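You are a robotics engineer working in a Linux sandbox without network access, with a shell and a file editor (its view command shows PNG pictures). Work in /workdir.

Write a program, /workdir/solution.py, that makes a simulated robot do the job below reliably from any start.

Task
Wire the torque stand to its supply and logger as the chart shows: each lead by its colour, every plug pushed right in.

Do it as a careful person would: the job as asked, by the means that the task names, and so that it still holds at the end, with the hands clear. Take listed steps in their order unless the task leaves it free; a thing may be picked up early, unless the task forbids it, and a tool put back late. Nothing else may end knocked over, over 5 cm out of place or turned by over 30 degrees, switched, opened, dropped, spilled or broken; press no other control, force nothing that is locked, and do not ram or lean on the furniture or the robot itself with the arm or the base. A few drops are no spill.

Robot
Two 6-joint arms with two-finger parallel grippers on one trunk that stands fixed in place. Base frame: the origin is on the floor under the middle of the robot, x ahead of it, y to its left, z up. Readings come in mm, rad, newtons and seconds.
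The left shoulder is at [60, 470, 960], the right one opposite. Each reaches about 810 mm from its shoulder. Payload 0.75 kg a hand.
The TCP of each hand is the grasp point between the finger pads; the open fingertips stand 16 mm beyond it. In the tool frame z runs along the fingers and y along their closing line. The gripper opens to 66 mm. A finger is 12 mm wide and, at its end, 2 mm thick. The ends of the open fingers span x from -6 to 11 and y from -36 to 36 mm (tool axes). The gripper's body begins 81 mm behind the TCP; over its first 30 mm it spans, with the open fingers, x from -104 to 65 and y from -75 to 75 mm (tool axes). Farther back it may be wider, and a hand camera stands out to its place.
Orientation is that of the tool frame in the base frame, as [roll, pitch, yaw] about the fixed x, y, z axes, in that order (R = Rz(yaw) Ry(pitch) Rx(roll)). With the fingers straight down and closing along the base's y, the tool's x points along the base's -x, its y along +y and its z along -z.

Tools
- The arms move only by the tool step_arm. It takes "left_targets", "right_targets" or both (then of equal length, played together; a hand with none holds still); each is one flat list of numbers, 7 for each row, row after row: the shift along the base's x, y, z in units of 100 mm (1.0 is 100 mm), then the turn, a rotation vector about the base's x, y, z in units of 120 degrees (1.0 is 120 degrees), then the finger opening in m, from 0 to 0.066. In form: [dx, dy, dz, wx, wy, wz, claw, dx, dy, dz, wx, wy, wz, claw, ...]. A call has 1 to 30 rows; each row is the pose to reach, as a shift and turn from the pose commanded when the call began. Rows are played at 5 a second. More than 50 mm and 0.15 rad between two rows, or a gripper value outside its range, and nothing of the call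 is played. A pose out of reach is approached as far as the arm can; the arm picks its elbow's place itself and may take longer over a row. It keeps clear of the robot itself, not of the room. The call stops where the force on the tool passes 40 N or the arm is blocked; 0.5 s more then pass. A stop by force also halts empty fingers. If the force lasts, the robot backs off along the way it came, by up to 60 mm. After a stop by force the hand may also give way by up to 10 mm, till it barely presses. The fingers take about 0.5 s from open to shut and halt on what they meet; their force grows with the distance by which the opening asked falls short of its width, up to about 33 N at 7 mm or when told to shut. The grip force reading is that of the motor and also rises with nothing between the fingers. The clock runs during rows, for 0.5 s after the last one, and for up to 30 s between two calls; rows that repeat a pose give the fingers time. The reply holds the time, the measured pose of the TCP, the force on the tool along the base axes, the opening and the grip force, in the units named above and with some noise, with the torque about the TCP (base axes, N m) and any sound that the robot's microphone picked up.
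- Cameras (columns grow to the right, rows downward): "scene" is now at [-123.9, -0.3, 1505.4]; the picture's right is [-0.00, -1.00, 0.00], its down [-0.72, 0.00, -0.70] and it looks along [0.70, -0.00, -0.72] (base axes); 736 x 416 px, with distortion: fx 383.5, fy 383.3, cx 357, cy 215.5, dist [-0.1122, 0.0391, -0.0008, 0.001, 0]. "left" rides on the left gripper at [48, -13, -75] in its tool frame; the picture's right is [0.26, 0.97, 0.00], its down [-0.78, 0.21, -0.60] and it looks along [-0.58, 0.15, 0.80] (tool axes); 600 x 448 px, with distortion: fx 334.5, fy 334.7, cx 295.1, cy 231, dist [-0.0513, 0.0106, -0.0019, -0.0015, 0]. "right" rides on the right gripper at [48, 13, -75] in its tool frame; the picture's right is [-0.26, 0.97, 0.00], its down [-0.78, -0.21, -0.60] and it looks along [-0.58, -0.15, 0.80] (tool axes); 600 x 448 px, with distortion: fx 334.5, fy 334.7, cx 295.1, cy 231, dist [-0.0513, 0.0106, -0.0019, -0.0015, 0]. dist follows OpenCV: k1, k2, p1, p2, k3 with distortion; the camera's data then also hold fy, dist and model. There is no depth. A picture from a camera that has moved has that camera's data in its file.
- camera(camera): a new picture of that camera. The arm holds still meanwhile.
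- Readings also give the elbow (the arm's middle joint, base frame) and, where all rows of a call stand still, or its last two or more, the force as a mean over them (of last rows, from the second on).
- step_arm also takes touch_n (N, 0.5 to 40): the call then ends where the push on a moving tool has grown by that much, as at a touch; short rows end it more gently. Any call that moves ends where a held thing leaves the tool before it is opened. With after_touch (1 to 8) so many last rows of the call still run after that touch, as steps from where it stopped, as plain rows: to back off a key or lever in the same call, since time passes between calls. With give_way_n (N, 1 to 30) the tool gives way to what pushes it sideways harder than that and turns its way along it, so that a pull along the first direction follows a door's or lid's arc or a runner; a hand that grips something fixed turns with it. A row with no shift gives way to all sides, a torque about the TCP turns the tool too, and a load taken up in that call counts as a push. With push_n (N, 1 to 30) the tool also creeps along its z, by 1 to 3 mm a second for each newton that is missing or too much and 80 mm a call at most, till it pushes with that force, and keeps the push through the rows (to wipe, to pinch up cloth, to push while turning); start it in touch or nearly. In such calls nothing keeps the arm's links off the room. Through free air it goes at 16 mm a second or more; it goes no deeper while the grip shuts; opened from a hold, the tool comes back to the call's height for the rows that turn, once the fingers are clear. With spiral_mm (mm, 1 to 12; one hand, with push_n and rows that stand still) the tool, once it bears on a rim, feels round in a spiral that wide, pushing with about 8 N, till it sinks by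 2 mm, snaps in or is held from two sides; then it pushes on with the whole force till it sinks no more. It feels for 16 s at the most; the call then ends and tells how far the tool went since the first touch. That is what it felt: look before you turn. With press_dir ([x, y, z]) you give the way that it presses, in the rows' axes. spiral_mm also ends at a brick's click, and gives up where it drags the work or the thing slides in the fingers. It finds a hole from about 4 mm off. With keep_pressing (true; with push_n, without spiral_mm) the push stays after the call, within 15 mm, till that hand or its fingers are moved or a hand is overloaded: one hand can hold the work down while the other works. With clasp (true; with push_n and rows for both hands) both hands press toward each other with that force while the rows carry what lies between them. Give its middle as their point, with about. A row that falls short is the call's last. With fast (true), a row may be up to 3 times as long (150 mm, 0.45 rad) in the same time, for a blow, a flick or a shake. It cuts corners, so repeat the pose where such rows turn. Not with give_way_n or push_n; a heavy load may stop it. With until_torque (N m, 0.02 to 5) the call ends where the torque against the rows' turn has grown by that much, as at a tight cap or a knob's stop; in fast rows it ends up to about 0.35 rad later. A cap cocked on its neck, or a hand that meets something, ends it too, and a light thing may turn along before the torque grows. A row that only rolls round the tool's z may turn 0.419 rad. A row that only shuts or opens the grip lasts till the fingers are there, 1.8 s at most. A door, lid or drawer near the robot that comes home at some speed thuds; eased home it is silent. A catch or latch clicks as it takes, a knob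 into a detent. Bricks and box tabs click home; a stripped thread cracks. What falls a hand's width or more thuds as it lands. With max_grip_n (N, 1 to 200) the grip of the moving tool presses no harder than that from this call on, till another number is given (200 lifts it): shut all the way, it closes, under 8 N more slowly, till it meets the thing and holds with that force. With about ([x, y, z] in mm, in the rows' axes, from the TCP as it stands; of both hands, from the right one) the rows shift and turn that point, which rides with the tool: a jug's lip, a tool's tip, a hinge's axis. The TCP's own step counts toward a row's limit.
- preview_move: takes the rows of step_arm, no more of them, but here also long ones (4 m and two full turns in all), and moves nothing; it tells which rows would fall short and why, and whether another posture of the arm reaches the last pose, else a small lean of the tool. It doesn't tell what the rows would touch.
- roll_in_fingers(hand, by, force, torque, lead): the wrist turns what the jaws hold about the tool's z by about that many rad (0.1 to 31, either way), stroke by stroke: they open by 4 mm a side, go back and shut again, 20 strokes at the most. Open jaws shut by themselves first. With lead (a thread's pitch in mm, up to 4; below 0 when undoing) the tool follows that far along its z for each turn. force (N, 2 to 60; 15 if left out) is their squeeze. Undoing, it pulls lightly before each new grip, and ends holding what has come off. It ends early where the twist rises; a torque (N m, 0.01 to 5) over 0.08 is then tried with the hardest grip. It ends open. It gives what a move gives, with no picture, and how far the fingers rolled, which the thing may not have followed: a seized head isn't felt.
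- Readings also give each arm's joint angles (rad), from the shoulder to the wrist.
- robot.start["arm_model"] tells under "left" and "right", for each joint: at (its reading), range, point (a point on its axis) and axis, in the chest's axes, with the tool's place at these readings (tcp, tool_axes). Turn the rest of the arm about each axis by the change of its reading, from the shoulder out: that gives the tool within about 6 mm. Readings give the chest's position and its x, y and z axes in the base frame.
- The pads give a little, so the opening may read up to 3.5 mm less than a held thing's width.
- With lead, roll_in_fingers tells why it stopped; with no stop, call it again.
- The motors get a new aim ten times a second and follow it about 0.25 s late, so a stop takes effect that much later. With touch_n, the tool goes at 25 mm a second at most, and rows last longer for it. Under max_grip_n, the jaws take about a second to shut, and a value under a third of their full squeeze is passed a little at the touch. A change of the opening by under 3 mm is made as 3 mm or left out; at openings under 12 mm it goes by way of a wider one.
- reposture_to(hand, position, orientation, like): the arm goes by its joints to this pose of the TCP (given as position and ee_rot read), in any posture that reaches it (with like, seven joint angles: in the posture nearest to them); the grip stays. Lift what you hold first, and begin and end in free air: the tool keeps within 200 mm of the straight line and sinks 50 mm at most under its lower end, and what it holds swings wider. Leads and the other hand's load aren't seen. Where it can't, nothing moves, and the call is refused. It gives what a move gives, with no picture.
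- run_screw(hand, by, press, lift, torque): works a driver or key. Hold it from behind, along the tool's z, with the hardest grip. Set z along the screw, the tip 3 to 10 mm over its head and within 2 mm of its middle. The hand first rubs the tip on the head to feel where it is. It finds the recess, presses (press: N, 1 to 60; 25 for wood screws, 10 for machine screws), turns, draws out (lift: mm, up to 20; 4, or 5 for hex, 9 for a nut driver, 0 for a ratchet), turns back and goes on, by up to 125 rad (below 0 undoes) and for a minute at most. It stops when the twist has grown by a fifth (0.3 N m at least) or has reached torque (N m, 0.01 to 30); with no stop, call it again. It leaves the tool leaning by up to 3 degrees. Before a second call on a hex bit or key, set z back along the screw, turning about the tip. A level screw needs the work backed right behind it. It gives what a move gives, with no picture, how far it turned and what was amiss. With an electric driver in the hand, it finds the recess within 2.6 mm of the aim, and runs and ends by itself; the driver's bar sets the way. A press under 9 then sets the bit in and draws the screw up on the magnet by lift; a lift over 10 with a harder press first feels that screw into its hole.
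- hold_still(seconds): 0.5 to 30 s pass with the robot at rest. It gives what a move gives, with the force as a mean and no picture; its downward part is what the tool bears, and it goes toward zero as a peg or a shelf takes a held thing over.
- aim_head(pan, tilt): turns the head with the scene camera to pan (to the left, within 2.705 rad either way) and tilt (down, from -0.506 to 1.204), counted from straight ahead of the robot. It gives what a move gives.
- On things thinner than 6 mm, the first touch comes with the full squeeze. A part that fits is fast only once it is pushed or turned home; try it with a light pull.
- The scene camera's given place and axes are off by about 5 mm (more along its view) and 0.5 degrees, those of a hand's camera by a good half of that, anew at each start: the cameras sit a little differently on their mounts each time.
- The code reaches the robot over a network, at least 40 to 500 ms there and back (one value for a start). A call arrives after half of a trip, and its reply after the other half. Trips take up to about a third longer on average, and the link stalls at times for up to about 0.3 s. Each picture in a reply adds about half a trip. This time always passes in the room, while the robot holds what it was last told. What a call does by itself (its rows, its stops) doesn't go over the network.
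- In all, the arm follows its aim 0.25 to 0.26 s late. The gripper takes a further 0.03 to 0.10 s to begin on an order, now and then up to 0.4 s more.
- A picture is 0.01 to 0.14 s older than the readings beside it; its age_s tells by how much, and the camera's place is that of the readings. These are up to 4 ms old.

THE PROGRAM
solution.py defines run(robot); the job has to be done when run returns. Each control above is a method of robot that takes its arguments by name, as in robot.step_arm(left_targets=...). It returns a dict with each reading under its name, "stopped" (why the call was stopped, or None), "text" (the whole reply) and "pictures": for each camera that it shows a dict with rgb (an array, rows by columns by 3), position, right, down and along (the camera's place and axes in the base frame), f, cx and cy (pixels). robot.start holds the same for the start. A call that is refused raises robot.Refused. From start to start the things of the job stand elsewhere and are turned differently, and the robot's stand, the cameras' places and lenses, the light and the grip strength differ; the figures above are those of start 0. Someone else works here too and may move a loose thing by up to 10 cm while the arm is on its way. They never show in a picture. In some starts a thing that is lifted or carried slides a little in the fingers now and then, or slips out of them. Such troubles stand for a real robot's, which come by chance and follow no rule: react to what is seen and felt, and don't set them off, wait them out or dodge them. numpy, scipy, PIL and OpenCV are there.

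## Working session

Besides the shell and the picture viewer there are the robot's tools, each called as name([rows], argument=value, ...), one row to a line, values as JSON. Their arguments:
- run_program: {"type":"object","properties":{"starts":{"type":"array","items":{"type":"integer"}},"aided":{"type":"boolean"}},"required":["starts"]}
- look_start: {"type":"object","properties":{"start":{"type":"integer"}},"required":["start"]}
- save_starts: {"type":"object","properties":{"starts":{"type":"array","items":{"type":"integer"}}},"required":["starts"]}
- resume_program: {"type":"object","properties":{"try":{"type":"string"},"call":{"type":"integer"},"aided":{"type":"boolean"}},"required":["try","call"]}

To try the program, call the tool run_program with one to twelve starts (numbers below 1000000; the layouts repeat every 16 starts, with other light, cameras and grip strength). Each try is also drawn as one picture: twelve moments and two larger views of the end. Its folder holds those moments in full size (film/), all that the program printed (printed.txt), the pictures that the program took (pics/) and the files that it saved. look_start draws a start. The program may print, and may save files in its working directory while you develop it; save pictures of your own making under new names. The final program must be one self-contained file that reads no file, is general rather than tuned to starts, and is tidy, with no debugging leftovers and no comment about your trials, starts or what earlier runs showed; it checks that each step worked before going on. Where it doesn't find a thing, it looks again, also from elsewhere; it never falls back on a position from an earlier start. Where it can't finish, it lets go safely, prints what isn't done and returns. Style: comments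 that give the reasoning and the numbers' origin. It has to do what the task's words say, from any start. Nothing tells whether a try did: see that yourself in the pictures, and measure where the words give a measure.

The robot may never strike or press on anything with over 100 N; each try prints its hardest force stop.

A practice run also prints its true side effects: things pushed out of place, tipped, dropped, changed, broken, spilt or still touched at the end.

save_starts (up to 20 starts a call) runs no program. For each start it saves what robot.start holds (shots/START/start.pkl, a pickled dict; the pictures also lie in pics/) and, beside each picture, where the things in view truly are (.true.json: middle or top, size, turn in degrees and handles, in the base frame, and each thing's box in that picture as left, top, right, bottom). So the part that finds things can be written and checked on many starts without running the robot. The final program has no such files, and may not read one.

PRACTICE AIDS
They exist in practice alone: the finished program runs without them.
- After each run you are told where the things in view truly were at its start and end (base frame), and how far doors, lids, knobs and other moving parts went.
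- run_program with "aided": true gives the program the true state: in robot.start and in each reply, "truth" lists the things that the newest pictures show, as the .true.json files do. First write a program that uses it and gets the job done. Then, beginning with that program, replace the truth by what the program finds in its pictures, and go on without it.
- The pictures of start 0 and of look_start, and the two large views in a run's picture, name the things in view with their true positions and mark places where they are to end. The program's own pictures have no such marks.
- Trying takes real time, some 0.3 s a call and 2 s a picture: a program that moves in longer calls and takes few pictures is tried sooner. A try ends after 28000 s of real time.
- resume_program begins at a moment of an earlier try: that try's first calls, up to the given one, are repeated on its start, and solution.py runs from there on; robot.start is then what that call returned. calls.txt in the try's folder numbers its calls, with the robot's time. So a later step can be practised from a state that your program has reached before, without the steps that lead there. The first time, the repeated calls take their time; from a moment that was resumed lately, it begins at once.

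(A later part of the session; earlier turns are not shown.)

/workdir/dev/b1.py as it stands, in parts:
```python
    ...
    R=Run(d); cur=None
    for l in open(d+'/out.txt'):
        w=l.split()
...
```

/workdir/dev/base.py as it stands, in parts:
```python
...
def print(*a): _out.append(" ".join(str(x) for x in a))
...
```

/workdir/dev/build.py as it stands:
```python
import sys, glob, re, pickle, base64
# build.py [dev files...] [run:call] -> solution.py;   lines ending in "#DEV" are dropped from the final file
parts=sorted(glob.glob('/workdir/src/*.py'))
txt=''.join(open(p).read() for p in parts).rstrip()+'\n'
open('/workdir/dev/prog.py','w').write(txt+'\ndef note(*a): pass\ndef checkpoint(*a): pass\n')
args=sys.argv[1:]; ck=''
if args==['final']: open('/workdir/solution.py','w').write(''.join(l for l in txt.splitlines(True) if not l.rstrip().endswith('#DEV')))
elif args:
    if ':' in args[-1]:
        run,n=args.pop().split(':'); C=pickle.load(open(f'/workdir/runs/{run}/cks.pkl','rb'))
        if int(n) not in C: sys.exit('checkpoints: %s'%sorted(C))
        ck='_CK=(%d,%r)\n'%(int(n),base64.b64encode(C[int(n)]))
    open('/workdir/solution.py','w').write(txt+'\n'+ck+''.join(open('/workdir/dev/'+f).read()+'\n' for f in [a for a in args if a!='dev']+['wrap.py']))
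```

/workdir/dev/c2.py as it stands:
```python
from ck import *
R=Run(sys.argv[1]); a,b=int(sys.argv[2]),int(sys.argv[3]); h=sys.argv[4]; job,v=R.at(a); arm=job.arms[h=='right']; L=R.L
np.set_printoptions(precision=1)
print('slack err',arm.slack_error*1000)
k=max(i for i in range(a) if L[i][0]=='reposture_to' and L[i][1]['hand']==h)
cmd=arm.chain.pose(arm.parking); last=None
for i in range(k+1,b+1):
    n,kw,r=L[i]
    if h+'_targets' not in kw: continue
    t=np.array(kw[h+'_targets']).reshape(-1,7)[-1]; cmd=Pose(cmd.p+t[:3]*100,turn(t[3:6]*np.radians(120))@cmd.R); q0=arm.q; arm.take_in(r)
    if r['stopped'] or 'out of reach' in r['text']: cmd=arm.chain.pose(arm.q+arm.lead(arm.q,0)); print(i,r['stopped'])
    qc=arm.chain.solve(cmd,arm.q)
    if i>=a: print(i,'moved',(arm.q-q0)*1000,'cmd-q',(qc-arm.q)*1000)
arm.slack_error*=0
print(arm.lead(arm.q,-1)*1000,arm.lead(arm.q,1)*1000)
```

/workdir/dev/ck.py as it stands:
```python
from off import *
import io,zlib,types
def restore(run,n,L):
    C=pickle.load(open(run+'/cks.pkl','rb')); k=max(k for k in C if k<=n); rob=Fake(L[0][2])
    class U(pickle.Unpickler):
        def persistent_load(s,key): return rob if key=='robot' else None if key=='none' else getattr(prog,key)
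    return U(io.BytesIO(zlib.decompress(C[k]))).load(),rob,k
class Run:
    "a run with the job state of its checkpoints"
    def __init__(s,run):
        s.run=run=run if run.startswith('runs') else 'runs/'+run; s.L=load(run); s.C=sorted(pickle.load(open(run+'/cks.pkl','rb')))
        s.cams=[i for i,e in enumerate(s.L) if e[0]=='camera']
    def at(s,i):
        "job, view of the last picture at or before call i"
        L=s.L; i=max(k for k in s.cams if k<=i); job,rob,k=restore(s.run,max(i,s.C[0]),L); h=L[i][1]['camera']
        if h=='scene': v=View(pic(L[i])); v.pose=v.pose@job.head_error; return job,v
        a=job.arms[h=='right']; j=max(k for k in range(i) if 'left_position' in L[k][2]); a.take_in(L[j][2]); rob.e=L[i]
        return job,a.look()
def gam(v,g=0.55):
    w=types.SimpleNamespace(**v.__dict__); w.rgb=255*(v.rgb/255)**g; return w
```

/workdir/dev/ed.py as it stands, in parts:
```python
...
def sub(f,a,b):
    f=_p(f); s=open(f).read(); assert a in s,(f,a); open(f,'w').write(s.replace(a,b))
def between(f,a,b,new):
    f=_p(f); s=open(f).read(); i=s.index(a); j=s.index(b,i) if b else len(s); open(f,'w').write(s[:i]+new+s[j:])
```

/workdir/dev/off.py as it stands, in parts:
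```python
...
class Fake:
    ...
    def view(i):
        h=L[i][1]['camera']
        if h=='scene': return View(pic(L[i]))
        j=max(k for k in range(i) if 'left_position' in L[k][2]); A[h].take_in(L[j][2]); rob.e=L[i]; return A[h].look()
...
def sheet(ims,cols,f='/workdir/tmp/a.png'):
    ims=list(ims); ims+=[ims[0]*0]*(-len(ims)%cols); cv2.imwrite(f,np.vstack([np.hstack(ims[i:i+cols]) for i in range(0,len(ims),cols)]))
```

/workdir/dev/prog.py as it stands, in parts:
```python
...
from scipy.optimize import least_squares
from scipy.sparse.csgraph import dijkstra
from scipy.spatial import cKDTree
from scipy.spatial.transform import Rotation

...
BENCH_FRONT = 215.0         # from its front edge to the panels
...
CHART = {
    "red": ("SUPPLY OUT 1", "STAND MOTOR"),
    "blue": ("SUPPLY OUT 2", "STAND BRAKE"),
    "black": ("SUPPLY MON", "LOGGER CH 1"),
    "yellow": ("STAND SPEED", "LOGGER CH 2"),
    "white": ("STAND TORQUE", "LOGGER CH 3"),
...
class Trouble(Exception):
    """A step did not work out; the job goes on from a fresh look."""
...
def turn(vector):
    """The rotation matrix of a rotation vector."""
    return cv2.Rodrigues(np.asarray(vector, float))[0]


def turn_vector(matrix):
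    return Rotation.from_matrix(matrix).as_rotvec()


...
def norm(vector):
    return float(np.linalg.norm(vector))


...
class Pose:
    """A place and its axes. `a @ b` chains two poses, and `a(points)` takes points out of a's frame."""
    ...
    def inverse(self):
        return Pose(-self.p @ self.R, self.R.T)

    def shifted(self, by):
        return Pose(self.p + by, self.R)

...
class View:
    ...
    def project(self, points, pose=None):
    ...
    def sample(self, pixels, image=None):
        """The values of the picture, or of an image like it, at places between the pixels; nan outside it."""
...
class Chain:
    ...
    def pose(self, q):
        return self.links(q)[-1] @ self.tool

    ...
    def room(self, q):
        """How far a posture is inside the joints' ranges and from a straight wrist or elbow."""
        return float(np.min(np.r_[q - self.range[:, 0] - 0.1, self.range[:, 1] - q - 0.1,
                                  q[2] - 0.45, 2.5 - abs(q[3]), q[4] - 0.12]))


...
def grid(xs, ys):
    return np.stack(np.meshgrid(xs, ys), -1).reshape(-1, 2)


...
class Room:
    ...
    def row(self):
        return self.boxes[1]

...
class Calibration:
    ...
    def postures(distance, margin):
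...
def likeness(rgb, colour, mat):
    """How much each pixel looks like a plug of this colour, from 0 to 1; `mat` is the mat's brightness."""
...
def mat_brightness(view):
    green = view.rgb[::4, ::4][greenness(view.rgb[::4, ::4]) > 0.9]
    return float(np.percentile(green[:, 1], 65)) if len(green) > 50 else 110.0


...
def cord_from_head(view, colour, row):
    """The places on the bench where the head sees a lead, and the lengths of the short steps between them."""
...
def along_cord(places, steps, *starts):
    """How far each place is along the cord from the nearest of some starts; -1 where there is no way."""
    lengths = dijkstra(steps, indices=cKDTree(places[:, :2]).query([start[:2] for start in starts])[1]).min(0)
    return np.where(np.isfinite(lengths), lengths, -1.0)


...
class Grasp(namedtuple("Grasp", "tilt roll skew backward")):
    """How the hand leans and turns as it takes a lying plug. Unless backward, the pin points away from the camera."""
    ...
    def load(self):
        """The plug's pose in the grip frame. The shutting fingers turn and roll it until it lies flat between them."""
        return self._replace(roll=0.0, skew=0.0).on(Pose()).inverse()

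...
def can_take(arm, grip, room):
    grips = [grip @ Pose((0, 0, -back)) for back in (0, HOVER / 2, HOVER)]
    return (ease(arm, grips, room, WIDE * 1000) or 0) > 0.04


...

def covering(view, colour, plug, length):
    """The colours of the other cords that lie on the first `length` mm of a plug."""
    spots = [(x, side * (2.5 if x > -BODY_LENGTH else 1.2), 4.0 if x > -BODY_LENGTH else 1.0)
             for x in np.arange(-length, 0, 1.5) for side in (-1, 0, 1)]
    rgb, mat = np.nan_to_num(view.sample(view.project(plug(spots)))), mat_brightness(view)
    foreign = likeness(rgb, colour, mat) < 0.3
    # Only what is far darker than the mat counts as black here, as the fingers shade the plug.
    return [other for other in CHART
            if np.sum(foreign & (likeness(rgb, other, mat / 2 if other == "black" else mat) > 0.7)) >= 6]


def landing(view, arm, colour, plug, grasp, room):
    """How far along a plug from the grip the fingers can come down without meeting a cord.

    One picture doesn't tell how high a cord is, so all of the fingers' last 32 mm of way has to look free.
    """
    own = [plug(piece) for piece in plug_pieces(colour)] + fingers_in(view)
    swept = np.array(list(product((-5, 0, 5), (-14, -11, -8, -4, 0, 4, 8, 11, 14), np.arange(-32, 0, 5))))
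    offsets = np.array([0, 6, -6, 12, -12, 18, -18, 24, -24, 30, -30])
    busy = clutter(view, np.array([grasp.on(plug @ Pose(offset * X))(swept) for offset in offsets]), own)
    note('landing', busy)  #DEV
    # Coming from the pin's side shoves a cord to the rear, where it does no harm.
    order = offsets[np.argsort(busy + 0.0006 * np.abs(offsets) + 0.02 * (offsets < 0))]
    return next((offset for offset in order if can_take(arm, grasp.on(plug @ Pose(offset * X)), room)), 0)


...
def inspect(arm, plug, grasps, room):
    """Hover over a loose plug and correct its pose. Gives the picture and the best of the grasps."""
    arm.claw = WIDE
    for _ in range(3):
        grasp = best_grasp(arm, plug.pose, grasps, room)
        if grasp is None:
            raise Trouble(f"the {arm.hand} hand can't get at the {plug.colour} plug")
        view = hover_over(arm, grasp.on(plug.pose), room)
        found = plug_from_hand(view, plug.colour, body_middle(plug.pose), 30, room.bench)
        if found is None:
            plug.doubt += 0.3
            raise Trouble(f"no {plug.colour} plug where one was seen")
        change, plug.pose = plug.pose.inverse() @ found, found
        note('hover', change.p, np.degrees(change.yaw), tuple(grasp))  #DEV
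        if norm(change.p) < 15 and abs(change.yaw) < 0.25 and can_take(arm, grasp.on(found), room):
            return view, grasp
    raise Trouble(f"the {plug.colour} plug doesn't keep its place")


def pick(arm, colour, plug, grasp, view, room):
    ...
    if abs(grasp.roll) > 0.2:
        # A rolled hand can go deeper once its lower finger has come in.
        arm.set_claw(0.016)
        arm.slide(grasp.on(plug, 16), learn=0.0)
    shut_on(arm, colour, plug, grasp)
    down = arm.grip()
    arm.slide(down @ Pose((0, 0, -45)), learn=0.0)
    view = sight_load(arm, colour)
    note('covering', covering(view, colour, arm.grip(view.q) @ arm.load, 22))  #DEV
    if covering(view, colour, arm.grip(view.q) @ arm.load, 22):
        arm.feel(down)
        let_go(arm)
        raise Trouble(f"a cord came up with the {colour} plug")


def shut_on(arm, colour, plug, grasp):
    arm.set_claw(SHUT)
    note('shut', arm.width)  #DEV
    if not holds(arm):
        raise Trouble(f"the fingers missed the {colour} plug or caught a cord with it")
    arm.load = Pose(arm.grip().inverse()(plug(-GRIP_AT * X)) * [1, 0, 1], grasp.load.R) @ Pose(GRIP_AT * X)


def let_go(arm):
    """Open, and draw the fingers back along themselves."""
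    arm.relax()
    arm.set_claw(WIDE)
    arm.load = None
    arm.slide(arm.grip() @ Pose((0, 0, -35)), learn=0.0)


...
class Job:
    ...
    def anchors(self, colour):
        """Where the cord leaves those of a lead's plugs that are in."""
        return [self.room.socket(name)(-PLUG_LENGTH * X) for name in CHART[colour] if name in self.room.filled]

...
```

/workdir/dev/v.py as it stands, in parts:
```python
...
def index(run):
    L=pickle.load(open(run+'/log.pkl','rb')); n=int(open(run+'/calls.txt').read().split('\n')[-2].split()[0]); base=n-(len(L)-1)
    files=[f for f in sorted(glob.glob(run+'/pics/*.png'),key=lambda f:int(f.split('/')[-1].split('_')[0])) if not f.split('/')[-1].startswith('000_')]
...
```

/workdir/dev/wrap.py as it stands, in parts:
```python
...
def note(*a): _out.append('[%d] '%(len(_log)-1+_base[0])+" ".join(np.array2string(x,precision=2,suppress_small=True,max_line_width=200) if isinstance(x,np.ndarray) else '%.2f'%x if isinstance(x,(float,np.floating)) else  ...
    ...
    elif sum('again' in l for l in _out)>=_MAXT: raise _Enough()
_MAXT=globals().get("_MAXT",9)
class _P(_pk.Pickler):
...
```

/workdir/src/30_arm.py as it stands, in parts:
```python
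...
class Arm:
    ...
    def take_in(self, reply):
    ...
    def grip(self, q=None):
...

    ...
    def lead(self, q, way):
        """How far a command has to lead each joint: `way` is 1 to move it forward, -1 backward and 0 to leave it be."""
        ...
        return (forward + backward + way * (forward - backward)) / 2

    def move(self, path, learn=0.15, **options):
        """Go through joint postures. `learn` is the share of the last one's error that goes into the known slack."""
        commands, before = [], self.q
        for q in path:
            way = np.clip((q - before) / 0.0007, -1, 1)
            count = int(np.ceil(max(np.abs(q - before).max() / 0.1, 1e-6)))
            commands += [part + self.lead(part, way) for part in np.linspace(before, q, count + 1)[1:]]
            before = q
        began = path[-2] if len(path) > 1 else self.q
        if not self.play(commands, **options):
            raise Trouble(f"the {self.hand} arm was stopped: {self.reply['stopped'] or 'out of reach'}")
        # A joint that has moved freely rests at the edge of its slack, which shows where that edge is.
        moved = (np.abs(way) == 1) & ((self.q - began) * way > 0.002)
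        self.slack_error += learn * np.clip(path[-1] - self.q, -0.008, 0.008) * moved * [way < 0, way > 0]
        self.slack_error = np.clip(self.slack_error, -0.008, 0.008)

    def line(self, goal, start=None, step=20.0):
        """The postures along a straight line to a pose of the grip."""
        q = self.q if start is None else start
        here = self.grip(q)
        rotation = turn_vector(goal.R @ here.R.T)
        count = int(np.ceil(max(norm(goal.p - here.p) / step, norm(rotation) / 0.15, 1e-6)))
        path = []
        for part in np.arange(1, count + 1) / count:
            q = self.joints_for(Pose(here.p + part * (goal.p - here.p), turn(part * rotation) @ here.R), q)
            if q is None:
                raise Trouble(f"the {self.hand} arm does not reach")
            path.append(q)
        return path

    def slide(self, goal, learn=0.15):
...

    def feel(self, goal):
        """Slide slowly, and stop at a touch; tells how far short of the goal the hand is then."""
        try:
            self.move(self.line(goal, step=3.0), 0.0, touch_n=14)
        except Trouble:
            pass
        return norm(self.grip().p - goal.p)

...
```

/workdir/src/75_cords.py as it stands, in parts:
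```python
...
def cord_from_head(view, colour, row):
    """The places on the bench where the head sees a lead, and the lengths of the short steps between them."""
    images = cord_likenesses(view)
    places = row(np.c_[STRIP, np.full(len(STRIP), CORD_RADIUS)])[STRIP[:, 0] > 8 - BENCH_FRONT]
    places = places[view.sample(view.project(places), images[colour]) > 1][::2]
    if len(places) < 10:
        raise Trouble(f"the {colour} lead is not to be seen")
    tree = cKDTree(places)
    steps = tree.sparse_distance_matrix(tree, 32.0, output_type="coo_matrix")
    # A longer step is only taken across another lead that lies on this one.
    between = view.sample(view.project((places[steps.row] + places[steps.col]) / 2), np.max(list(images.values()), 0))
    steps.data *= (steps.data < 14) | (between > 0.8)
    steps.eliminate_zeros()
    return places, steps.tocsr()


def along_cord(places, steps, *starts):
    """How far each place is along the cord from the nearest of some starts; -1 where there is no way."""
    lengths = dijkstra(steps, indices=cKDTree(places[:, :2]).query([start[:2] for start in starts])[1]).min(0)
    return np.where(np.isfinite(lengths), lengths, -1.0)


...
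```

```bash
cd /workdir; python3 - <<'E'
import pickle
L=pickle.load(open('runs/030_start61/log.pkl','rb'))
for i in (423,433,434): print(i,len(L[i][1]['left_targets'])//7,L[i][2]['text'][:900]); print()
E
PYTHONPATH=$PYTHONPATH:dev python3 dev/c2.py 030_start61 543 600 left | cut -c1-130 | awk 'NR<4 || NR%3==0'; grep -n "reposture" runs/030_start61/calls.txt | tr '\n' ' '
```

```text
423 26 time: 849.5
left_position: [518.5, 421.9, 823.4]
left_ee_rot: [3.096, 0.405, 0.962]
left_ft_force: [-7.0, 0.0, 1.1]
left_mean force: [-6.2, -0.22, 1.17]
left_ft_torque: [0.02, 0.05, 0.0]
left_width: 26.8
left_grasp_force: 0.1
left_joint angles: [-0.044, 0.684, 0.0, 1.403, 0.361, 1.292, -2.358]
left_elbow: [296.2, 480.0, 1154.9]
right_position: [249.8, -480.1, 1079.1]
right_ee_rot: [3.141, -0.005, 3.14]
right_ft_force: [1.6, -0.2, 1.9]
right_mean force: [1.62, 0.04, 2.34]
right_ft_torque: [-0.03, 0.13, 0.0]
right_width: 26.9
right_grasp_force: 0.1
right_joint angles: [-0.052, -0.553, 0.0, 2.016, 0.0, 1.684, -0.052]
right_elbow: [-47.0, -463.9, 1247.1]
left joints allow a turn about the tool's z of: [0.698, -5.411]
chest position: [-0.0, -0.0, 960.0]
chest axes: [[1.0, 0.0, 0.0], [0.0, 1.0, 0.0], [0.0, 0.0, 1.0]]
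head pan, tilt: [0.0, 0.848]

433 30 time: 868.9
left_position: [461.3, 148.6, 846.1]
left_ee_rot: [3.122, 0.291, 2.709]
left_ft_force: [-3.5, 3.6, 0.7]
left_ft_torque: [0.06, 0.1, 0.06]
left_width: 11.8
left_grasp_force: 33.2
left_joint angles: [0.714, 0.524, 0.0, 1.58, -0.141, 0.77, 0.37]
left_elbow: [213.2, 338.0, 1189.9]
right_position: [249.8, -480.1, 1079.0]
right_ee_rot: [3.141, -0.005, 3.14]
right_ft_force: [1.9, -0.3, 2.8]
right_ft_torque: [0.03, 0.11, -0.01]
right_width: 26.9
right_grasp_force: 0.0
right_joint angles: [-0.052, -0.553, 0.0, 2.016, 0.0, 1.684, -0.052]
right_elbow: [-47.0, -463.9, 1247.1]
left joints allow a turn about the tool's z of: [3.316, -2.618]
chest position: [-0.0, -0.0, 960.0]
chest axes: [[1.0, 0.0, 0.0], [0.0, 1.0, 0.0], [0.0, 0.0, 1.0]]
head pan, tilt: [0.0, 0.848]

434 13 time: 872.2
left_position: [450.5, 34.3, 797.8]
left_ee_rot: [-2.829, 0.391, -2.981]
left_ft_force: [-4.6, 4.8, 2.2]
left_mean force: [-3.75, 4.5, 1.38]
left_ft_torque: [0.1, 0.03, 0.0]
left_width: 11.8
left_grasp_force: 33.2
left_joint angles: [0.895, 0.74, 0.0, 1.424, -0.328, 0.532, 1.241]
left_elbow: [214.0, 278.1, 1140.8]
right_position: [249.8, -480.1, 1079.0]
right_ee_rot: [3.141, -0.005, 3.14]
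right_ft_force: [0.9, 0.4, 2.7]
right_mean force: [1.24, -0.31, 2.66]
right_ft_torque: [0.01, 0.08, -0.01]
right_width: 26.9
right_grasp_force: 0.0
right_joint angles: [-0.052, -0.553, 0.0, 2.016, 0.0, 1.684, -0.052]
right_elbow: [-47.0, -463.9, 1247.1]
left joints allow a turn about the tool's z of: [4.189, -1.745]
chest position: [-0.0, -0.0, 960.0]
chest axes: [[1.0, 0.0, 0.0], [0.0, 1.0, 0.0], [0.0, 0.0, 1.0]]
head pan, tilt: [0.0, 0.848]

slack err [[-5.   2.  -8.   2.1  2.4 -8. ]
 [ 0.9  7.8 -4.9  7.4  8.  -3.9]]
543 moved [  918.6  1185.   -485.8  -160.9 -1064.5   547. ] cmd-q [  5.7  -3.8 -18.6  -5.   -0.3   4.2]
548 moved [-12.2  67.1 -56.7  10.2  -7.4 -13.7] cmd-q [ -3.2  -5.8 -14.5   2.3  -2.   -2.9]
551 moved [  15.1 -126.6   89.7   15.6   44.4   -6.2] cmd-q [  1.8 -45.9  -6.8   0.9   9.3  -3.5]
555 moved [  0.5  49.4 -20.5  -0.1 -28.9   0.6] cmd-q [  0.7  -7.8  -5.8   4.6 -15.5  -1. ]
558 moved [  2.5 -75.9  17.6   6.8  60.8  -2.1] cmd-q [  3.9 -46.7  -4.5   3.8   9.6  -6.3]
565 moved [  24.4  129.6  -81.1 -105.6  -48.4  202.5] cmd-q [  4.4 -12.1  -5.8   3.9 -21.8  -0.9]
569 moved [ 3.1  7.4 -9.2 -1.3 18.3  5.6] cmd-q [  6.8 -17.1   6.2  -3.  -29.1   7.6]
573 moved [ 171.7  192.3 -206.6 -807.6   20.3 1517.7] cmd-q [  8.4 -13.9   8.1 -43.   -7.3  41.4]
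578 moved [-10.6   5.1  -9.8  13.6 -14.1 -24.7] cmd-q [  5.2 -13.6  -3.9 -48.9  -3.5  49.2]
581 moved [ 0.1  0.8 -0.5 -3.1  0.6  6.8] cmd-q [-16.5 -18.8  -1.9 -66.7  -1.2  54.5]
584 moved [-10.1  -8.   19.8 -26.9 -15.6  18.5] cmd-q [  4.7 -59.6  14.9 -68.6 -10.2  64.6]
587 moved [ -4.5   9.1 -18.5   8.9   2.4 -13.5] cmd-q [  1.8 -15.3   0.5 -49.7 -13.1  45.8]
590 moved [-2.1  2.1 -4.1  5.9 -3.  -4.5] cmd-q [-25.3 -21.1   1.6 -79.7  -1.5  66.4]
593 moved [-1.7  3.3 -6.1  3.1  2.4  0. ] cmd-q [-51.6 -25.   -6.8 -76.    2.4  57.3]
596 moved [ -22.1    7.9  -59.5  212.6   47.9 -211.1] cmd-q [-79.5 -30.8  -7.5 -78.9 -16.9  58.2]
599 moved [ 1.5 -1.5  0.7  2.   1.8  2.9] cmd-q [  6.  -34.1   4.5 -51.4  -6.3  46.4]
2:2 4.4 s reposture_to 4:4 8.2 s reposture_to 34:34 106.3 s reposture_to 63:63 215.4 s reposture_to 78:78 250.6 s reposture_to 93:93 286.9 s reposture_to 108:108 321.1 s reposture_to 123:123 355.9 s reposture_to 143:143 398.8 s reposture_to 190:190 473.8 s reposture_to 229:229 534.8 s reposture_to 273:273 606.0 s reposture_to 314:314 666.2 s reposture_to 332:332 700.1 s reposture_to 336:336 709.7 s reposture_to 377:377 776.8 s reposture_to 420:420 840.8 s reposture_to 540:540 1016.2 s reposture_to 560:560 1055.2 s reposture_to 604:604 1122.7 s reposture_to 625:625 1166.1 s reposture_to 668:668 1229.8 s reposture_to 713:713 1306.7 s reposture_to 719:719 1321.0 s reposture_to 735:735 1363.1 s reposture_to 776:776 1423.1 s reposture_to 786:786 1440.0 s reposture_to 800:800 1462.4 s reposture_to 
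```

```bash
cd /workdir; cat > dev/c3.py <<'E'
from ck import *
R=Run(sys.argv[1]); h=sys.argv[2]; job,v=R.at(100); arm=job.arms[h=='right']; L=R.L
np.set_printoptions(precision=1)
for i,(n,kw,r) in enumerate(L):
    if n=='reposture_to' and kw['hand']==h:
        j=max(k for k in range(i) if 'left_position' in L[k][2]); arm.take_in(L[j][2]); a=arm.parking-arm.q
        arm.take_in(r); print(i,a*1000,(arm.parking-arm.q)*1000,r['stopped'],round(r['time']-L[j][2]['time'],1))
print(r['text'][-300:])
E
PYTHONPATH=$PYTHONPATH:dev python3 dev/c3.py 030_start61 left;  PYTHONPATH=$PYTHONPATH:dev python3 dev/c2.py 030_start61 561 576 left
```

```text
2 [ 34.1   5.9  29.4 -19.9 -22.9  31.9] [ 6.   6.6  0.8 -4.  -0.6  7.2] None 0.9
34 [ 1.2  0.1  1.2 -0.4 -4.4 -0.5] [ 0.6 -0.3 -0.5 -0.5 -0.3 -1.1] None 0.9
78 [-3.   3.2 -2.7  0.5  2.5 -8.6] [-3.6  3.2 -3.1  0.5  2.9 -9.1] None 1.0
108 [-2.4 -2.   2.  -0.3 -2.  -3. ] [-2.9 -1.6  1.  -0.3 -1.4 -3.5] None 0.9
143 [  0.2  11.3 -18.6   5.2  16.6  -2.9] [  0.5   5.8 -17.5  -1.4   6.6  -3.3] None 0.9
229 [-4.9 -0.7  1.7  6.8 -3.8 -3.7] [ 0.4 -0.3  0.2  0.7 -1.8  2.1] None 0.9
273 [-7.3 -7.   0.1 -3.4  2.7 -1.1] [ 1.  -7.3  0.3 -3.3  1.8 -0.9] None 0.9
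314 [-0.8  4.3 -7.8  1.5  5.6 -3.3] [-1.3  4.7 -8.3  1.6  3.7 -3.8] None 0.9
540 [ 8.8  7.4  3.7 -4.1 -4.3 11.9] [ 5.2  3.5  0.8 -3.7 -2.5  5.3] None 0.9
560 [ 4.1 -2.9  5.2 -6.4 -6.7  6.9] [ 1.3 -2.3  0.8 -0.2 -1.5  4.8] None 0.9
604 [ 3.5 -3.1  1.3 -0.3 -2.2  7. ] [ 1.9 -3.3  0.7 -0.4 -1.5  6.4] None 0.9
625 [-2.5  0.2  1.5 -5.4 -6.1  5.4] [-4.3  0.4  0.4  1.6 -0.7 -0.5] None 0.9
668 [ 1.1  1.4 -1.9  4.5  3.7 -2.1] [ 1.2  0.7 -1.5 -1.8  3.7 -2.6] None 1.0
786 [ -5.5  -1.3  -4.6   3.4  10.  -13.8] [ -7.1  -1.5  -4.7   3.6   5.4 -10.3] None 0.9
[-0.07, 0.08, -0.01]
right_width: 26.8
right_grasp_force: 0.1
right_joint angles: [-0.052, -0.552, 0.0, 2.014, -0.002, 1.682, -0.052]
right_elbow: [-46.1, -464.0, 1247.0]
chest position: [-0.1, 0.1, 960.0]
chest axes: [[1.0, 0.0, 0.0], [0.0, 1.0, 0.0], [0.0, 0.0, 1.0]]
head pan, tilt: [0.002, 0.852]
slack err [[-5.   2.  -7.9  1.8  3.3 -8. ]
 [ 1.3  6.  -4.9  7.4  8.  -3.2]]
563 moved [-114.  -176.5  253.4  218.6 -119.8 -517.9] cmd-q [  1.9  -2.3 -13.2   5.9  -8.9  -4.1]
565 moved [  24.4  129.6  -81.1 -105.6  -48.4  202.5] cmd-q [  2.4   0.4 -22.4   0.5   3.4   0.1]
567 moved [ 0.3  0.3 -0.4 -1.6 -2.9  3.4] cmd-q [  2.1   0.2 -22.    2.    6.3  -3.3]
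568 moved [ -9.1  59.1 -38.6   7.1 -20.  -17.8] cmd-q [ -2.1  -1.4 -20.2  -1.6   5.6   4.1]
569 moved [ 3.1  7.4 -9.2 -1.3 18.3  5.6] cmd-q [  4.8  -4.3 -11.3  -6.5  -3.3   8.6]
570 moved [ 3.3 -0.4  1.2 -6.3 -2.5 13.3] cmd-q [  1.5  -3.9 -12.5  -0.2  -0.8  -4.7]
571 moved [   8.1 -131.9   83.9    6.9   54.1   -8.3] cmd-q [  1.1 -41.8  -8.4   9.1  10.7  -6.8]
573 moved [ 171.7  192.3 -206.6 -807.6   20.3 1517.7] cmd-q [ 0.6 -7.  -2.   6.7 -6.6 -9.5]
575 moved [ -37.3   52.7 -115.3   89.3   19.1 -126. ] cmd-q [ -3.2  -4.6 -16.8  -2.4   4.    0. ]
[ -2.6 -49.2 -12.4  -2.5  -3.2  -2. ] [ 2.6 -5.5  2.   1.5  2.8  3. ]
```

```bash
cd /workdir; cat > dev/c4.py <<'E'
from ck import *
import re
np.set_printoptions(precision=1)
for run in sys.argv[1:]:
    R=Run(run); job,v=R.at(100); L=R.L
    steps={int(l[1:l.index(']')]) for l in open(R.run+'/out.txt') if re.search(r'\] step -(8|4)',l)}
    for arm in job.arms:
        h=arm.hand; arm.slack_error*=0; acc=[]; multi=[]; cmd=None
        for i,(n,kw,r) in enumerate(L):
            if n=='reposture_to' and kw['hand']==h:
                if acc: m=np.mean(acc,0); print(run[4:],h[0],i,'shift',m[:3],'turn',m[3:]*1000,multi)
                cmd=arm.chain.pose(arm.parking); acc=[]; multi=[]; arm.take_in(r)
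            if not kw or h+'_targets' not in kw or cmd is None: continue
            T=np.array(kw[h+'_targets']).reshape(-1,7); t=T[-1]; cmd=Pose(cmd.p+t[:3]*100,turn(t[3:6]*np.radians(120))@cmd.R); q0=arm.q; arm.take_in(r)
            if r['stopped'] or 'out of reach' in r['text']: cmd=arm.chain.pose(arm.q+arm.lead(arm.q,0)); multi+=['S']*(not acc)
            if not acc and norm(t[3:6])>0.2: multi.append((len(T),round(norm(t[3:6])*120)))
            if i in steps:
                e=arm.chain.pose(arm.q+arm.lead(arm.q,np.clip((arm.q-q0)/0.001,-1,1)))
                acc.append(np.r_[cmd.p-e.p,turn_vector(cmd.R@e.R.T)])
E
PYTHONPATH=$PYTHONPATH:dev python3 dev/c4.py 030_start61 030_start62 030_start48 030_start56
```

```text
start61 l 229 shift [1.4 0.5 0.7] turn [ 1.5 -2.4 -1.3] [(25, 58), (17, 56)]
start61 l 273 shift [ 1.1 -0.9  2.2] turn [-3.2 -2.4  0.1] [(21, 96), (30, 93)]
start61 l 314 shift [ 0.2 -0.7  0.5] turn [ 2.6 -0.7 -0.3] [(21, 54), (13, 46)]
start61 l 540 shift [ 2.  -1.1  0.6] turn [-3.   4.3 -5.7] [(26, 126), (30, 97), (13, 33)]
start61 l 604 shift [ 0.2 -0.3  1.1] turn [ 0.4 -3.3  1.1] [(14, 46), (19, 41)]
start61 l 668 shift [0.6 0.2 1. ] turn [ 1.  -1.5 -0.2] [(23, 65), (16, 61)]
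start61 r 190 shift [-0.5  0.4 -1.3] turn [-0.9  7.9  2.2] [(29, 106), (24, 94)]
start61 r 377 shift [0.6 1.3 1.9] turn [-0.3 -4.  -0.2] [(24, 94), (30, 86)]
start61 r 420 shift [0.6 0.1 1.6] turn [-1.   0.2 -0.5] [(22, 63), (14, 54)]
start61 r 713 shift [0.7 1.3 1.7] turn [ 1.8 -4.  -0.7] [(28, 134), (30, 100), (16, 45)]
start61 r 776 shift [0.4 0.3 1.1] turn [ 0.8 -3.6  0.4] [(21, 51), (13, 43)]
start62 l 160 shift [-0.3  0.1  0.6] turn [ 2.  -2.4 -0.9] [(29, 82), (19, 85)]
start62 l 261 shift [ 0.5 -1.2  1.5] turn [-2.8 -2.1 -1.9] [(21, 92), (30, 76)]
start62 l 301 shift [ 1.1 -0.9  0.5] turn [-0.  -2.1 -1.2] [(23, 51), (12, 47)]
start62 l 429 shift [ 0.6 -0.7  1. ] turn [-2.2 -4.8 -2.7] [(30, 149), (30, 100), (17, 49)]
start62 l 493 shift [ 0.4 -0.2 -0.2] turn [ 1.2 -3.  -1.4] [(23, 59), (14, 61)]
start62 r 219 shift [0.6 0.3 0.8] turn [ 1.4 -2.5  2.2] [(26, 51), (13, 45)]
start62 r 346 shift [1.7 0.3 0.8] turn [ 0.8 -1.2  2.2] [(22, 93), (30, 82)]
start62 r 387 shift [0.7 0.4 0.9] turn [-2.1 -2.9  0.4] [(21, 45), (12, 42)]
start62 r 533 shift [0.6 0.9 1.7] turn [ 1.2 -3.9 -1.5] [(29, 140), (30, 98), (17, 46)]
start62 r 620 shift [0.1 0.6 0.5] turn [ 0.8 -2.5  1.9] [(24, 67), (15, 65)]
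start48 l 165 shift [-0.5  0.   0.4] turn [-1.8  0.4 -4.4] [(30, 107), (25, 111)]
start48 l 273 shift [-0.7 -0.7  0.3] turn [-0.3  1.4 -1.2] [(22, 96), (30, 86)]
start48 l 317 shift [-0.3  0.1  0.2] turn [-1.9  0.1  0.9] [(19, 45), (11, 39)]
start48 l 446 shift [-0.1 -1.1  0.5] turn [-0.2  0.1 -2. ] [(28, 136), (30, 98), (16, 39)]
start48 l 514 shift [0.2 0.2 0.2] turn [ 1.4  0.6 -3.8] [(21, 55), (14, 56)]
start48 r 230 shift [ 0.5 -0.6 -0.2] turn [-3.2 -0.6  1.7] [(25, 41), (12, 33)]
start48 r 362 shift [ 0.3 -0.4  0.8] turn [-0.5 -1.1 -1.5] [(20, 93), (30, 90)]
start48 r 405 shift [ 0.4 -0.4 -0.1] turn [-0.2 -2.   1.3] [(20, 48), (12, 45)]
start48 r 559 shift [-0.2 -0.1  1.2] turn [ 3.1 -4.1 -0.2] [(27, 139), (30, 103), (15, 44)]
start48 r 600 shift [-0.5 -1.  -0.6] turn [-2.4  2.3 -0.2] [(21, 45), (14, 39)]
start56 l 219 shift [ 0.7 -0.1  1.3] turn [ 2.6 -1.5  2.1] [(25, 60), (17, 50)]
start56 l 262 shift [ 0.3 -1.2  1.4] turn [-3.3 -3.3  0.2] [(20, 84), (30, 87)]
start56 l 303 shift [ 0.1 -0.3  0.5] turn [-1.8 -1.9  1.1] [(20, 50), (12, 44)]
start56 l 428 shift [ 1.5 -0.1  0.8] turn [1.8 0.  1.3] [(28, 137), (30, 101), (16, 45)]
start56 l 494 shift [ 1.4 -0.6  0.2] turn [-0.2 -1.8 -0.1] [(22, 60), (16, 55)]
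start56 r 160 shift [ 1.  -0.   0.3] turn [ 1.5 -3.3  4. ] [(19, 109), (26, 100)]
start56 r 345 shift [-0.1 -0.3  1.4] turn [ 0.2 -2.7  1.3] [(20, 83), (30, 77)]
start56 r 385 shift [ 0.9 -0.2  0.2] turn [-2.1 -1.3  0.8] [(22, 56), (13, 52)]
start56 r 535 shift [-0.2 -0.1  1.6] turn [ 1.2 -1.9 -1.3] [(28, 141), (30, 101), (16, 46)]
start56 r 599 shift [ 0.2 -0.5  0.6] turn [0.1 0.1 0.6] [(23, 61), (17, 63)]
```

```bash
cd /workdir; grep -n "learn" src/*; cat > dev/c5.py <<'E'
from ck import *
ims=[]
for run,i,c in (('030_start52',631,'white'),('030_start52',692,'white'),('030_start54',607,'white'),('030_start54',623,'white')):
    R=Run(run); job,v=R.at(i); room=job.room
    places,steps=cord_from_head(v,c,room.row); d=along_cord(places,steps,job.anchors(c)[0])
    im=cv2.resize(np.clip(v.rgb[...,::-1],0,255).astype(np.uint8),None,fx=3,fy=3,interpolation=cv2.INTER_CUBIC)
    P=v.project(places)*3+1
    for p,e in zip(P,d): cv2.circle(im,tuple(np.int32(p)),1,(0,0,255) if e<0 else (255,int(min(e/2,255)),0),-1)
    x,y=np.int32(np.median(P,0)); ims.append(im[y-170:y+170,x-220:x+260]); print(d.max(),len(places))
sheet(ims,2)
E
PYTHONPATH=$PYTHONPATH:dev python3 dev/c5.py
```

```text
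src/30_arm.py:26:        self.slack_error = np.zeros((2, 6))         # learnt from this arm's own moves
src/30_arm.py:99:    def move(self, path, learn=0.15, **options):
src/30_arm.py:100:        """Go through joint postures. `learn` is the share of the last one's error that goes into the known slack."""
src/30_arm.py:112:        self.slack_error += learn * np.clip(path[-1] - self.q, -0.008, 0.008) * moved * [way < 0, way > 0]
src/30_arm.py:129:    def slide(self, goal, learn=0.15):
src/30_arm.py:130:        self.move(self.line(goal), learn)
src/85_hand.py:109:    arm.slide(grasp.on(plug, opening * 1000), learn=0.0)
src/85_hand.py:114:        arm.slide(grasp.on(plug, 16), learn=0.0)
src/85_hand.py:117:    arm.slide(down @ Pose((0, 0, -45)), learn=0.0)
src/85_hand.py:139:    arm.slide(arm.grip() @ Pose((0, 0, -35)), learn=0.0)
src/85_hand.py:184:    arm.slide(grip.shifted(-Z), learn=0.0)          # the fingertips just brush the mat
src/85_hand.py:251:        for depth, learn in ((-13, 0.15), (-8.5, 0.3), (-4, 0.3), (1.2, 0.0)):
src/85_hand.py:252:            self.arm.slide(self.grip(depth, *aside), learn)
src/85_hand.py:262:        self.arm.slide(self.arm.grip().shifted((depth - self.tip[0]) * self.socket.R[:, 0]), learn=0.0)
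src/90_job.py:13:    """A plug that the head sees, with what the hands have learnt of it while it lay there."""
src/90_job.py:44:            arm.move([arm.parking], learn=0.0)
173.97927045427625 289
178.19356421596976 315
167.20391930500418 317
173.13767828407077 344
```

View /workdir/tmp/a.png

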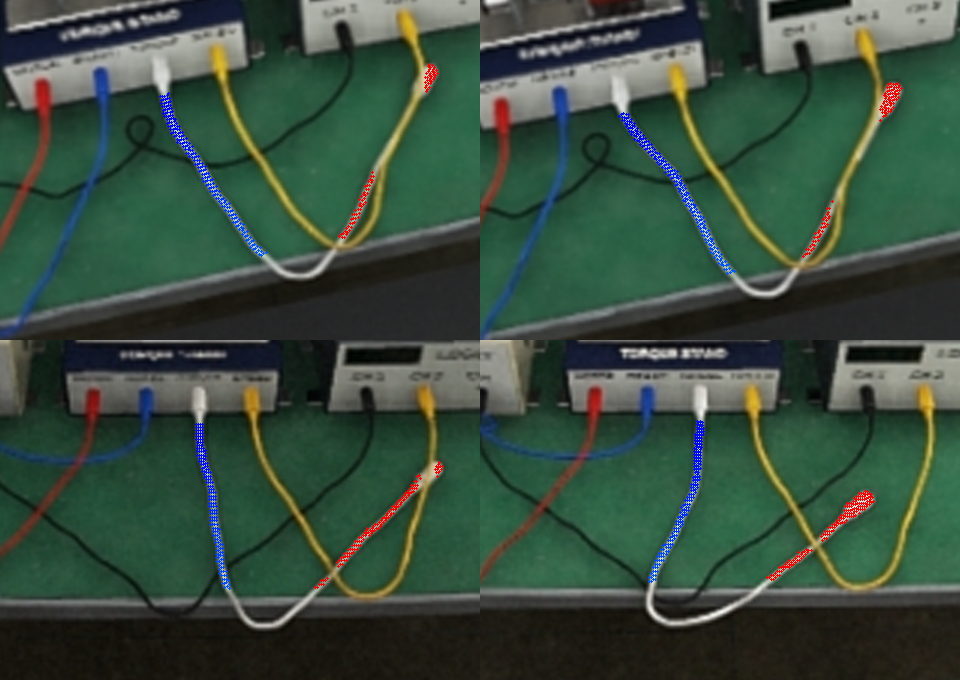

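```bash
cd /workdir; cat > /tmp/e.py <<'E'
from ed import *
between('75_cords','''    tree = cKDTree(places)
    steps = tree.sparse''','''

def along_cord''','''    lengths = cdist(places, places)
    # A longer step is only taken where the cord may be hidden: under another lead, or beyond the bench's edge.
    a, b = np.nonzero((lengths < 32) | ((minimum_spanning_tree(lengths).toarray() > 0) & (lengths < 140)))
    middles = (places[a] + places[b]) / 2
    good = ((lengths[a, b] < 14) | (view.sample(view.project(middles), np.max(list(images.values()), 0)) > 0.8)
            | (row.inverse()(middles)[:, 0] < 20 - BENCH_FRONT))
    steps = csr_matrix((lengths[a, b][good], (a[good], b[good])), shape=lengths.shape)
    return places, steps.maximum(steps.T)
''')
sub('10_head','''from scipy.sparse.csgraph import dijkstra
from scipy.spatial import cKDTree
''','''from scipy.sparse import csr_matrix
from scipy.sparse.csgraph import dijkstra, minimum_spanning_tree
from scipy.spatial import cKDTree
from scipy.spatial.distance import cdist
''')
sub('30_arm','''    def move(self, path, learn=0.15, **options):
        """Go through joint postures. `learn` is the share of the last one's error that goes into the known slack."""
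''','''    def move(self, path, learn=True, **options):
        """Go through joint postures. Where the last one is in free air, its error is learnt from."""
''')
between('30_arm','''        # A joint that has moved freely''','''
    def line(''','''        if learn:
            # A joint that has moved freely rests at the edge of its slack, which shows where that edge is.
            error, moved = path[-1] - self.q, (np.abs(way) == 1) & ((self.q - began) * way > 0.002)
            self.slack_error += 0.1 * np.clip(error, -0.008, 0.008) * moved * [way < 0, way > 0]
            self.slack_error = np.clip(self.slack_error, -0.008, 0.008)
            # The rows are relative, so the robot's command may also have drifted from the one reckoned with here.
            self.command = self.chain.pose(commands[-1] - 0.2 * error)
''')
sub('30_arm','learn=0.15):\n        self.move(self.line(goal), learn)','learn=True):\n        self.move(self.line(goal), learn)')
sub('30_arm','self.move(self.line(goal, step=3.0), 0.0, touch_n=14)','self.move(self.line(goal, step=3.0), learn=False, touch_n=14)')
sub('85_hand','''        for depth, learn in ((-13, 0.15), (-8.5, 0.3), (-4, 0.3), (1.2, 0.0)):
            self.arm.slide(self.grip(depth, *aside), learn)
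''','''        for depth in (-13, -8.5, -4, 1.2):
            self.arm.slide(self.grip(depth, *aside), learn=depth < 0)
''')
E
cd dev; cat ed.py; PYTHONPATH=$PYTHONPATH:. python3 /tmp/e.py; cd ..; sed -i 's/learn=0\.0/learn=False/' src/*.py; python3 dev/build.py; sed -n 95,120p src/30_arm.py; sed -n 15,38p src/75_cords.py; PYTHONPATH=$PYTHONPATH:dev python3 dev/c5.py
cat > dev/c6.py <<'E'
from ck import *
import re,glob
for run in sorted(glob.glob('runs/030*')+glob.glob('runs/028*')):
    T=open(run+'/out.txt').read().split('\n')
    if len(T)<50: continue
    R=Run(run); col=None
    for l in T:
        w=l.split()
        if len(w)>2 and w[1]=='==' and w[2] in CHART: col=w[2]
        if len(w)>2 and w[1]=='covering' and col=='black':
            i=int(w[0][1:-1]); job,v=R.at(i); arm=v.arm
            load=arm.load if i in R.C else Grasp(.38,0,0,(run,i)==('runs/030_start52',237)).load
            plug=arm.grip(v.q)@load
            spots = [(x, side * 2.5, 4.0) for x in np.arange(-22, 0, 1.5) for side in (-1, 0, 1)]
            rgb=v.sample(v.project(plug(spots))); mat=mat_brightness(v); print(run,i,w[2:],mat,np.sort(rgb.max(1)+6)[-8:]/mat)
E
PYTHONPATH=$PYTHONPATH:dev python3 dev/c6.py
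```

```text
def _p(f): return '/workdir/'+(f if '.' in f else 'src/'+f+'.py')
def sub(f,a,b):
    f=_p(f); s=open(f).read(); assert a in s,(f,a); open(f,'w').write(s.replace(a,b))
def between(f,a,b,new):
    f=_p(f); s=open(f).read(); i=s.index(a); j=s.index(b,i) if b else len(s); open(f,'w').write(s[:i]+new+s[j:])
        """How far a command has to lead each joint: `way` is 1 to move it forward, -1 backward and 0 to leave it be."""
        backward, forward = SLACK + SLACK_BY_LEVER * self.chain.lever(q) + self.slack_error
        return (forward + backward + way * (forward - backward)) / 2

    def move(self, path, learn=True, **options):
        """Go through joint postures. Where the last one is in free air, its error is learnt from."""
        commands, before = [], self.q
        for q in path:
            way = np.clip((q - before) / 0.0007, -1, 1)
            count = int(np.ceil(max(np.abs(q - before).max() / 0.1, 1e-6)))
            commands += [part + self.lead(part, way) for part in np.linspace(before, q, count + 1)[1:]]
            before = q
        began = path[-2] if len(path) > 1 else self.q
        if not self.play(commands, **options):
            raise Trouble(f"the {self.hand} arm was stopped: {self.reply['stopped'] or 'out of reach'}")
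        if learn:
            # A joint that has moved freely rests at the edge of its slack, which shows where that edge is.
            error, moved = path[-1] - self.q, (np.abs(way) == 1) & ((self.q - began) * way > 0.002)
            self.slack_error += 0.1 * np.clip(error, -0.008, 0.008) * moved * [way < 0, way > 0]
            self.slack_error = np.clip(self.slack_error, -0.008, 0.008)
            # The rows are relative, so the robot's command may also have drifted from the one reckoned with here.
            self.command = self.chain.pose(commands[-1] - 0.2 * error)

    def line(self, goal, start=None, step=20.0):
        """The postures along a straight line to a pose of the grip."""
        q = self.q if start is None else start
            "white": grey * b / 0.4, "black": grey * (redder > 0.1) * -g / 0.25}


def cord_from_head(view, colour, row):
    """The places on the bench where the head sees a lead, and the lengths of the short steps between them."""
    images = cord_likenesses(view)
    places = row(np.c_[STRIP, np.full(len(STRIP), CORD_RADIUS)])[STRIP[:, 0] > 8 - BENCH_FRONT]
    places = places[view.sample(view.project(places), images[colour]) > 1][::2]
    if len(places) < 10:
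        raise Trouble(f"the {colour} lead is not to be seen")
    lengths = cdist(places, places)
    # A longer step is only taken where the cord may be hidden: under another lead, or beyond the bench's edge.
    a, b = np.nonzero((lengths < 32) | ((minimum_spanning_tree(lengths).toarray() > 0) & (lengths < 140)))
    middles = (places[a] + places[b]) / 2
    good = ((lengths[a, b] < 14) | (view.sample(view.project(middles), np.max(list(images.values()), 0)) > 0.8)
            | (row.inverse()(middles)[:, 0] < 20 - BENCH_FRONT))
    steps = csr_matrix((lengths[a, b][good], (a[good], b[good])), shape=lengths.shape)
    return places, steps.maximum(steps.T)


def along_cord(places, steps, *starts):
    """How far each place is along the cord from the nearest of some starts; -1 where there is no way."""
    lengths = dijkstra(steps, indices=cKDTree(places[:, :2]).query([start[:2] for start in starts])[1]).min(0)
    return np.where(np.isfinite(lengths), lengths, -1.0)
445.9455955314432 289
447.2873377922782 315
442.14842503463325 317
368.9681451507289 344
runs/028_start11 138 ['[]'] 69.0 [0.61 0.65 0.68 0.7  0.73 0.74 0.77 0.86]
runs/028_start11 179 ['[]'] 79.0 [0.43 0.44 0.44 0.44 0.45 0.45 0.46 0.46]
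runs/028_start11 199 ['[]'] 83.0 [0.48 0.49 0.5  0.51 0.51 0.52 0.54 0.55]
runs/028_start15 136 ['[]'] 87.0 [0.27 0.27 0.28 0.28 0.29 0.3  0.3  0.31]
runs/028_start15 177 ['[]'] 84.0 [0.5  0.5  0.5  0.52 0.52 0.52 0.53 0.53]
runs/028_start2 135 ['[]'] 91.0 [0.45 0.47 0.47 0.49 0.51 0.52 0.53 0.55]
runs/028_start2 180 ['[]'] 83.0 [0.26 0.27 0.27 0.27 0.28 0.29 0.29 0.29]
runs/028_start2 200 ['[]'] 90.0 [0.5  0.5  0.51 0.51 0.51 0.52 0.52 0.53]
runs/028_start5 137 ['[]'] 80.0 [0.23 0.24 0.27 0.27 0.29 0.3  0.31 0.31]
runs/028_start5 178 ['[]'] 80.0 [0.33 0.33 0.34 0.35 0.35 0.37 0.37 0.38]
runs/030_start48 137 ['[]'] 87.0 [0.67 0.72 0.73 0.75 0.76 0.76 0.78 0.81]
runs/030_start48 177 ['[]'] 80.0 [0.52 0.58 0.59 0.61 0.63 0.69 0.69 0.71]
runs/030_start48 199 ['[]'] 74.0 [0.38 0.38 0.4  0.4  0.41 0.42 0.42 0.47]
runs/030_start52 136 ['[]'] 94.0 [0.6  0.61 0.62 0.65 0.65 0.65 0.71 0.71]
runs/030_start52 177 ['[]'] 95.0 [0.63 0.65 0.67 0.69 0.7  0.71 0.72 0.74]
runs/030_start52 198 ['[]'] 114.0 [0.8  0.8  0.8  0.81 0.81 0.82 0.82 0.83]
runs/030_start52 237 ["['white']"] 84.0 [0.81 0.82 0.83 0.84 0.84 0.84 0.85 0.86]
runs/030_start52 256 ['[]'] 89.0 [0.44 0.45 0.47 0.47 0.49 0.5  0.5  0.51]
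runs/030_start54 137 ['[]'] 73.0 [0.34 0.36 0.38 0.38 0.38 0.41 0.44 0.44]
runs/030_start54 179 ['[]'] 82.0 [0.25 0.25 0.26 0.26 0.27 0.27 0.3  0.33]
runs/030_start54 199 ['[]'] 86.0 [0.3  0.31 0.31 0.31 0.32 0.32 0.32 0.32]
runs/030_start56 132 ['[]'] 118.0 [0.25 0.25 0.26 0.26 0.27 0.27 0.27 0.28]
runs/030_start56 174 ['[]'] 113.0 [0.26 0.27 0.27 0.27 0.27 0.28 0.3  0.3 ]
runs/030_start61 136 ["['white']"] 95.0 [0.89 0.89 0.89 0.9  0.91 0.91 0.91 0.91]
runs/030_start61 159 ['[]'] 86.0 [0.36 0.36 0.37 0.37 0.37 0.38 0.38 0.38]
runs/030_start61 202 ['[]'] 82.0 [0.38 0.38 0.41 0.41 0.48 0.5  0.53 0.54]
runs/030_start62 130 ['[]'] 109.0 [0.3  0.3  0.31 0.31 0.31 0.31 0.31 0.31]
runs/030_start62 172 ['[]'] 105.0 [0.3  0.31 0.31 0.32 0.32 0.33 0.34 0.35]
runs/030_start62 192 ['[]'] 110.0 [0.24 0.24 0.25 0.25 0.25 0.25 0.26 0.27]
```

```bash
cd /workdir; cat > /tmp/e.py <<'E'
from ed import *
between('85_hand','def covering(','''

def landing''','''def is_covered(view, colour, plug):
    """Whether another lead's cord lies on a plug's body."""
    spots = np.c_[grid(np.arange(-22, 0, 1.5), (-2.5, 0, 2.5)), np.full(45, 4.0)]
    rgb, mat = np.nan_to_num(view.sample(view.project(plug(spots)))), mat_brightness(view)
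    foreign = likeness(rgb, colour, mat) < 0.3
    # Black has to be darker than the fingers' shade, and white lighter than the plug's sheen.
    levels = {"black": 0.5, "white": 1.4}
    return any(np.sum(foreign & (likeness(rgb, other, mat * levels.get(other, 1)) > 0.7)) >= 6 for other in CHART)
''')
between('85_hand',"""    note('covering',""",'''

def shut_on''','''    if is_covered(view, colour, arm.grip(view.q) @ arm.load):
        # A cord that is plugged in springs back when it is let go, so the plug is set down to the side of it.
        outward = room.row.R[:, 1] * np.sign(room.row.inverse()(plug.p)[1])
        grips = [down.shifted(aside * outward - front * room.row.R[:, 0]) for aside, front in ((55, 10), (40, 40), (-45, 20))]
        arm.feel(next((grip for grip in grips if can_take(arm, grip, room)), down))
        let_go(arm)
        raise Trouble(f"a cord came up with the {colour} plug")
''')
sub('85_hand','''    for _ in range(3):
        grasp = best_grasp''','''    for count in range(3):
        grasp = best_grasp''')
sub('85_hand','plug.doubt += 0.3\n','plug.doubt += 0.3 * (count == 0)\n')
E
cd dev; PYTHONPATH=$PYTHONPATH:. python3 /tmp/e.py; cd ..; sed -i 's/_MAXT",9/_MAXT",14/' dev/wrap.py; python3 dev/build.py dev; cat > dev/steps.py <<'E'
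import sys,glob,re,numpy as np
for pat in sys.argv[1:]:
    E=[]
    for f in glob.glob(f'/workdir/runs/{pat}/out.txt'):
        T=open(f).read().split('\n'); state=0
        for l in T:
            if 'RANGE' in l: state=1
            if state and 'step -4' in l: E.append([float(x) for x in l.split('[')[2].split(']')[0].split()]); state=0
    E=np.array(E)+[4,0,0]; print(pat,len(E),'mean',E.mean(0).round(2),'rms',np.sqrt((E**2).mean(0)).round(2),'max',abs(E).max(0))
E
python3 dev/steps.py '028*' '030*'
```

```text
028* 42 mean [ 0.13  0.03 -0.09] rms [0.48 0.55 0.51] max [1.53 1.47 1.32]
030* 61 mean [-0.02 -0.   -0.02] rms [0.5  0.74 0.58] max [1.11 2.96 1.58]
```

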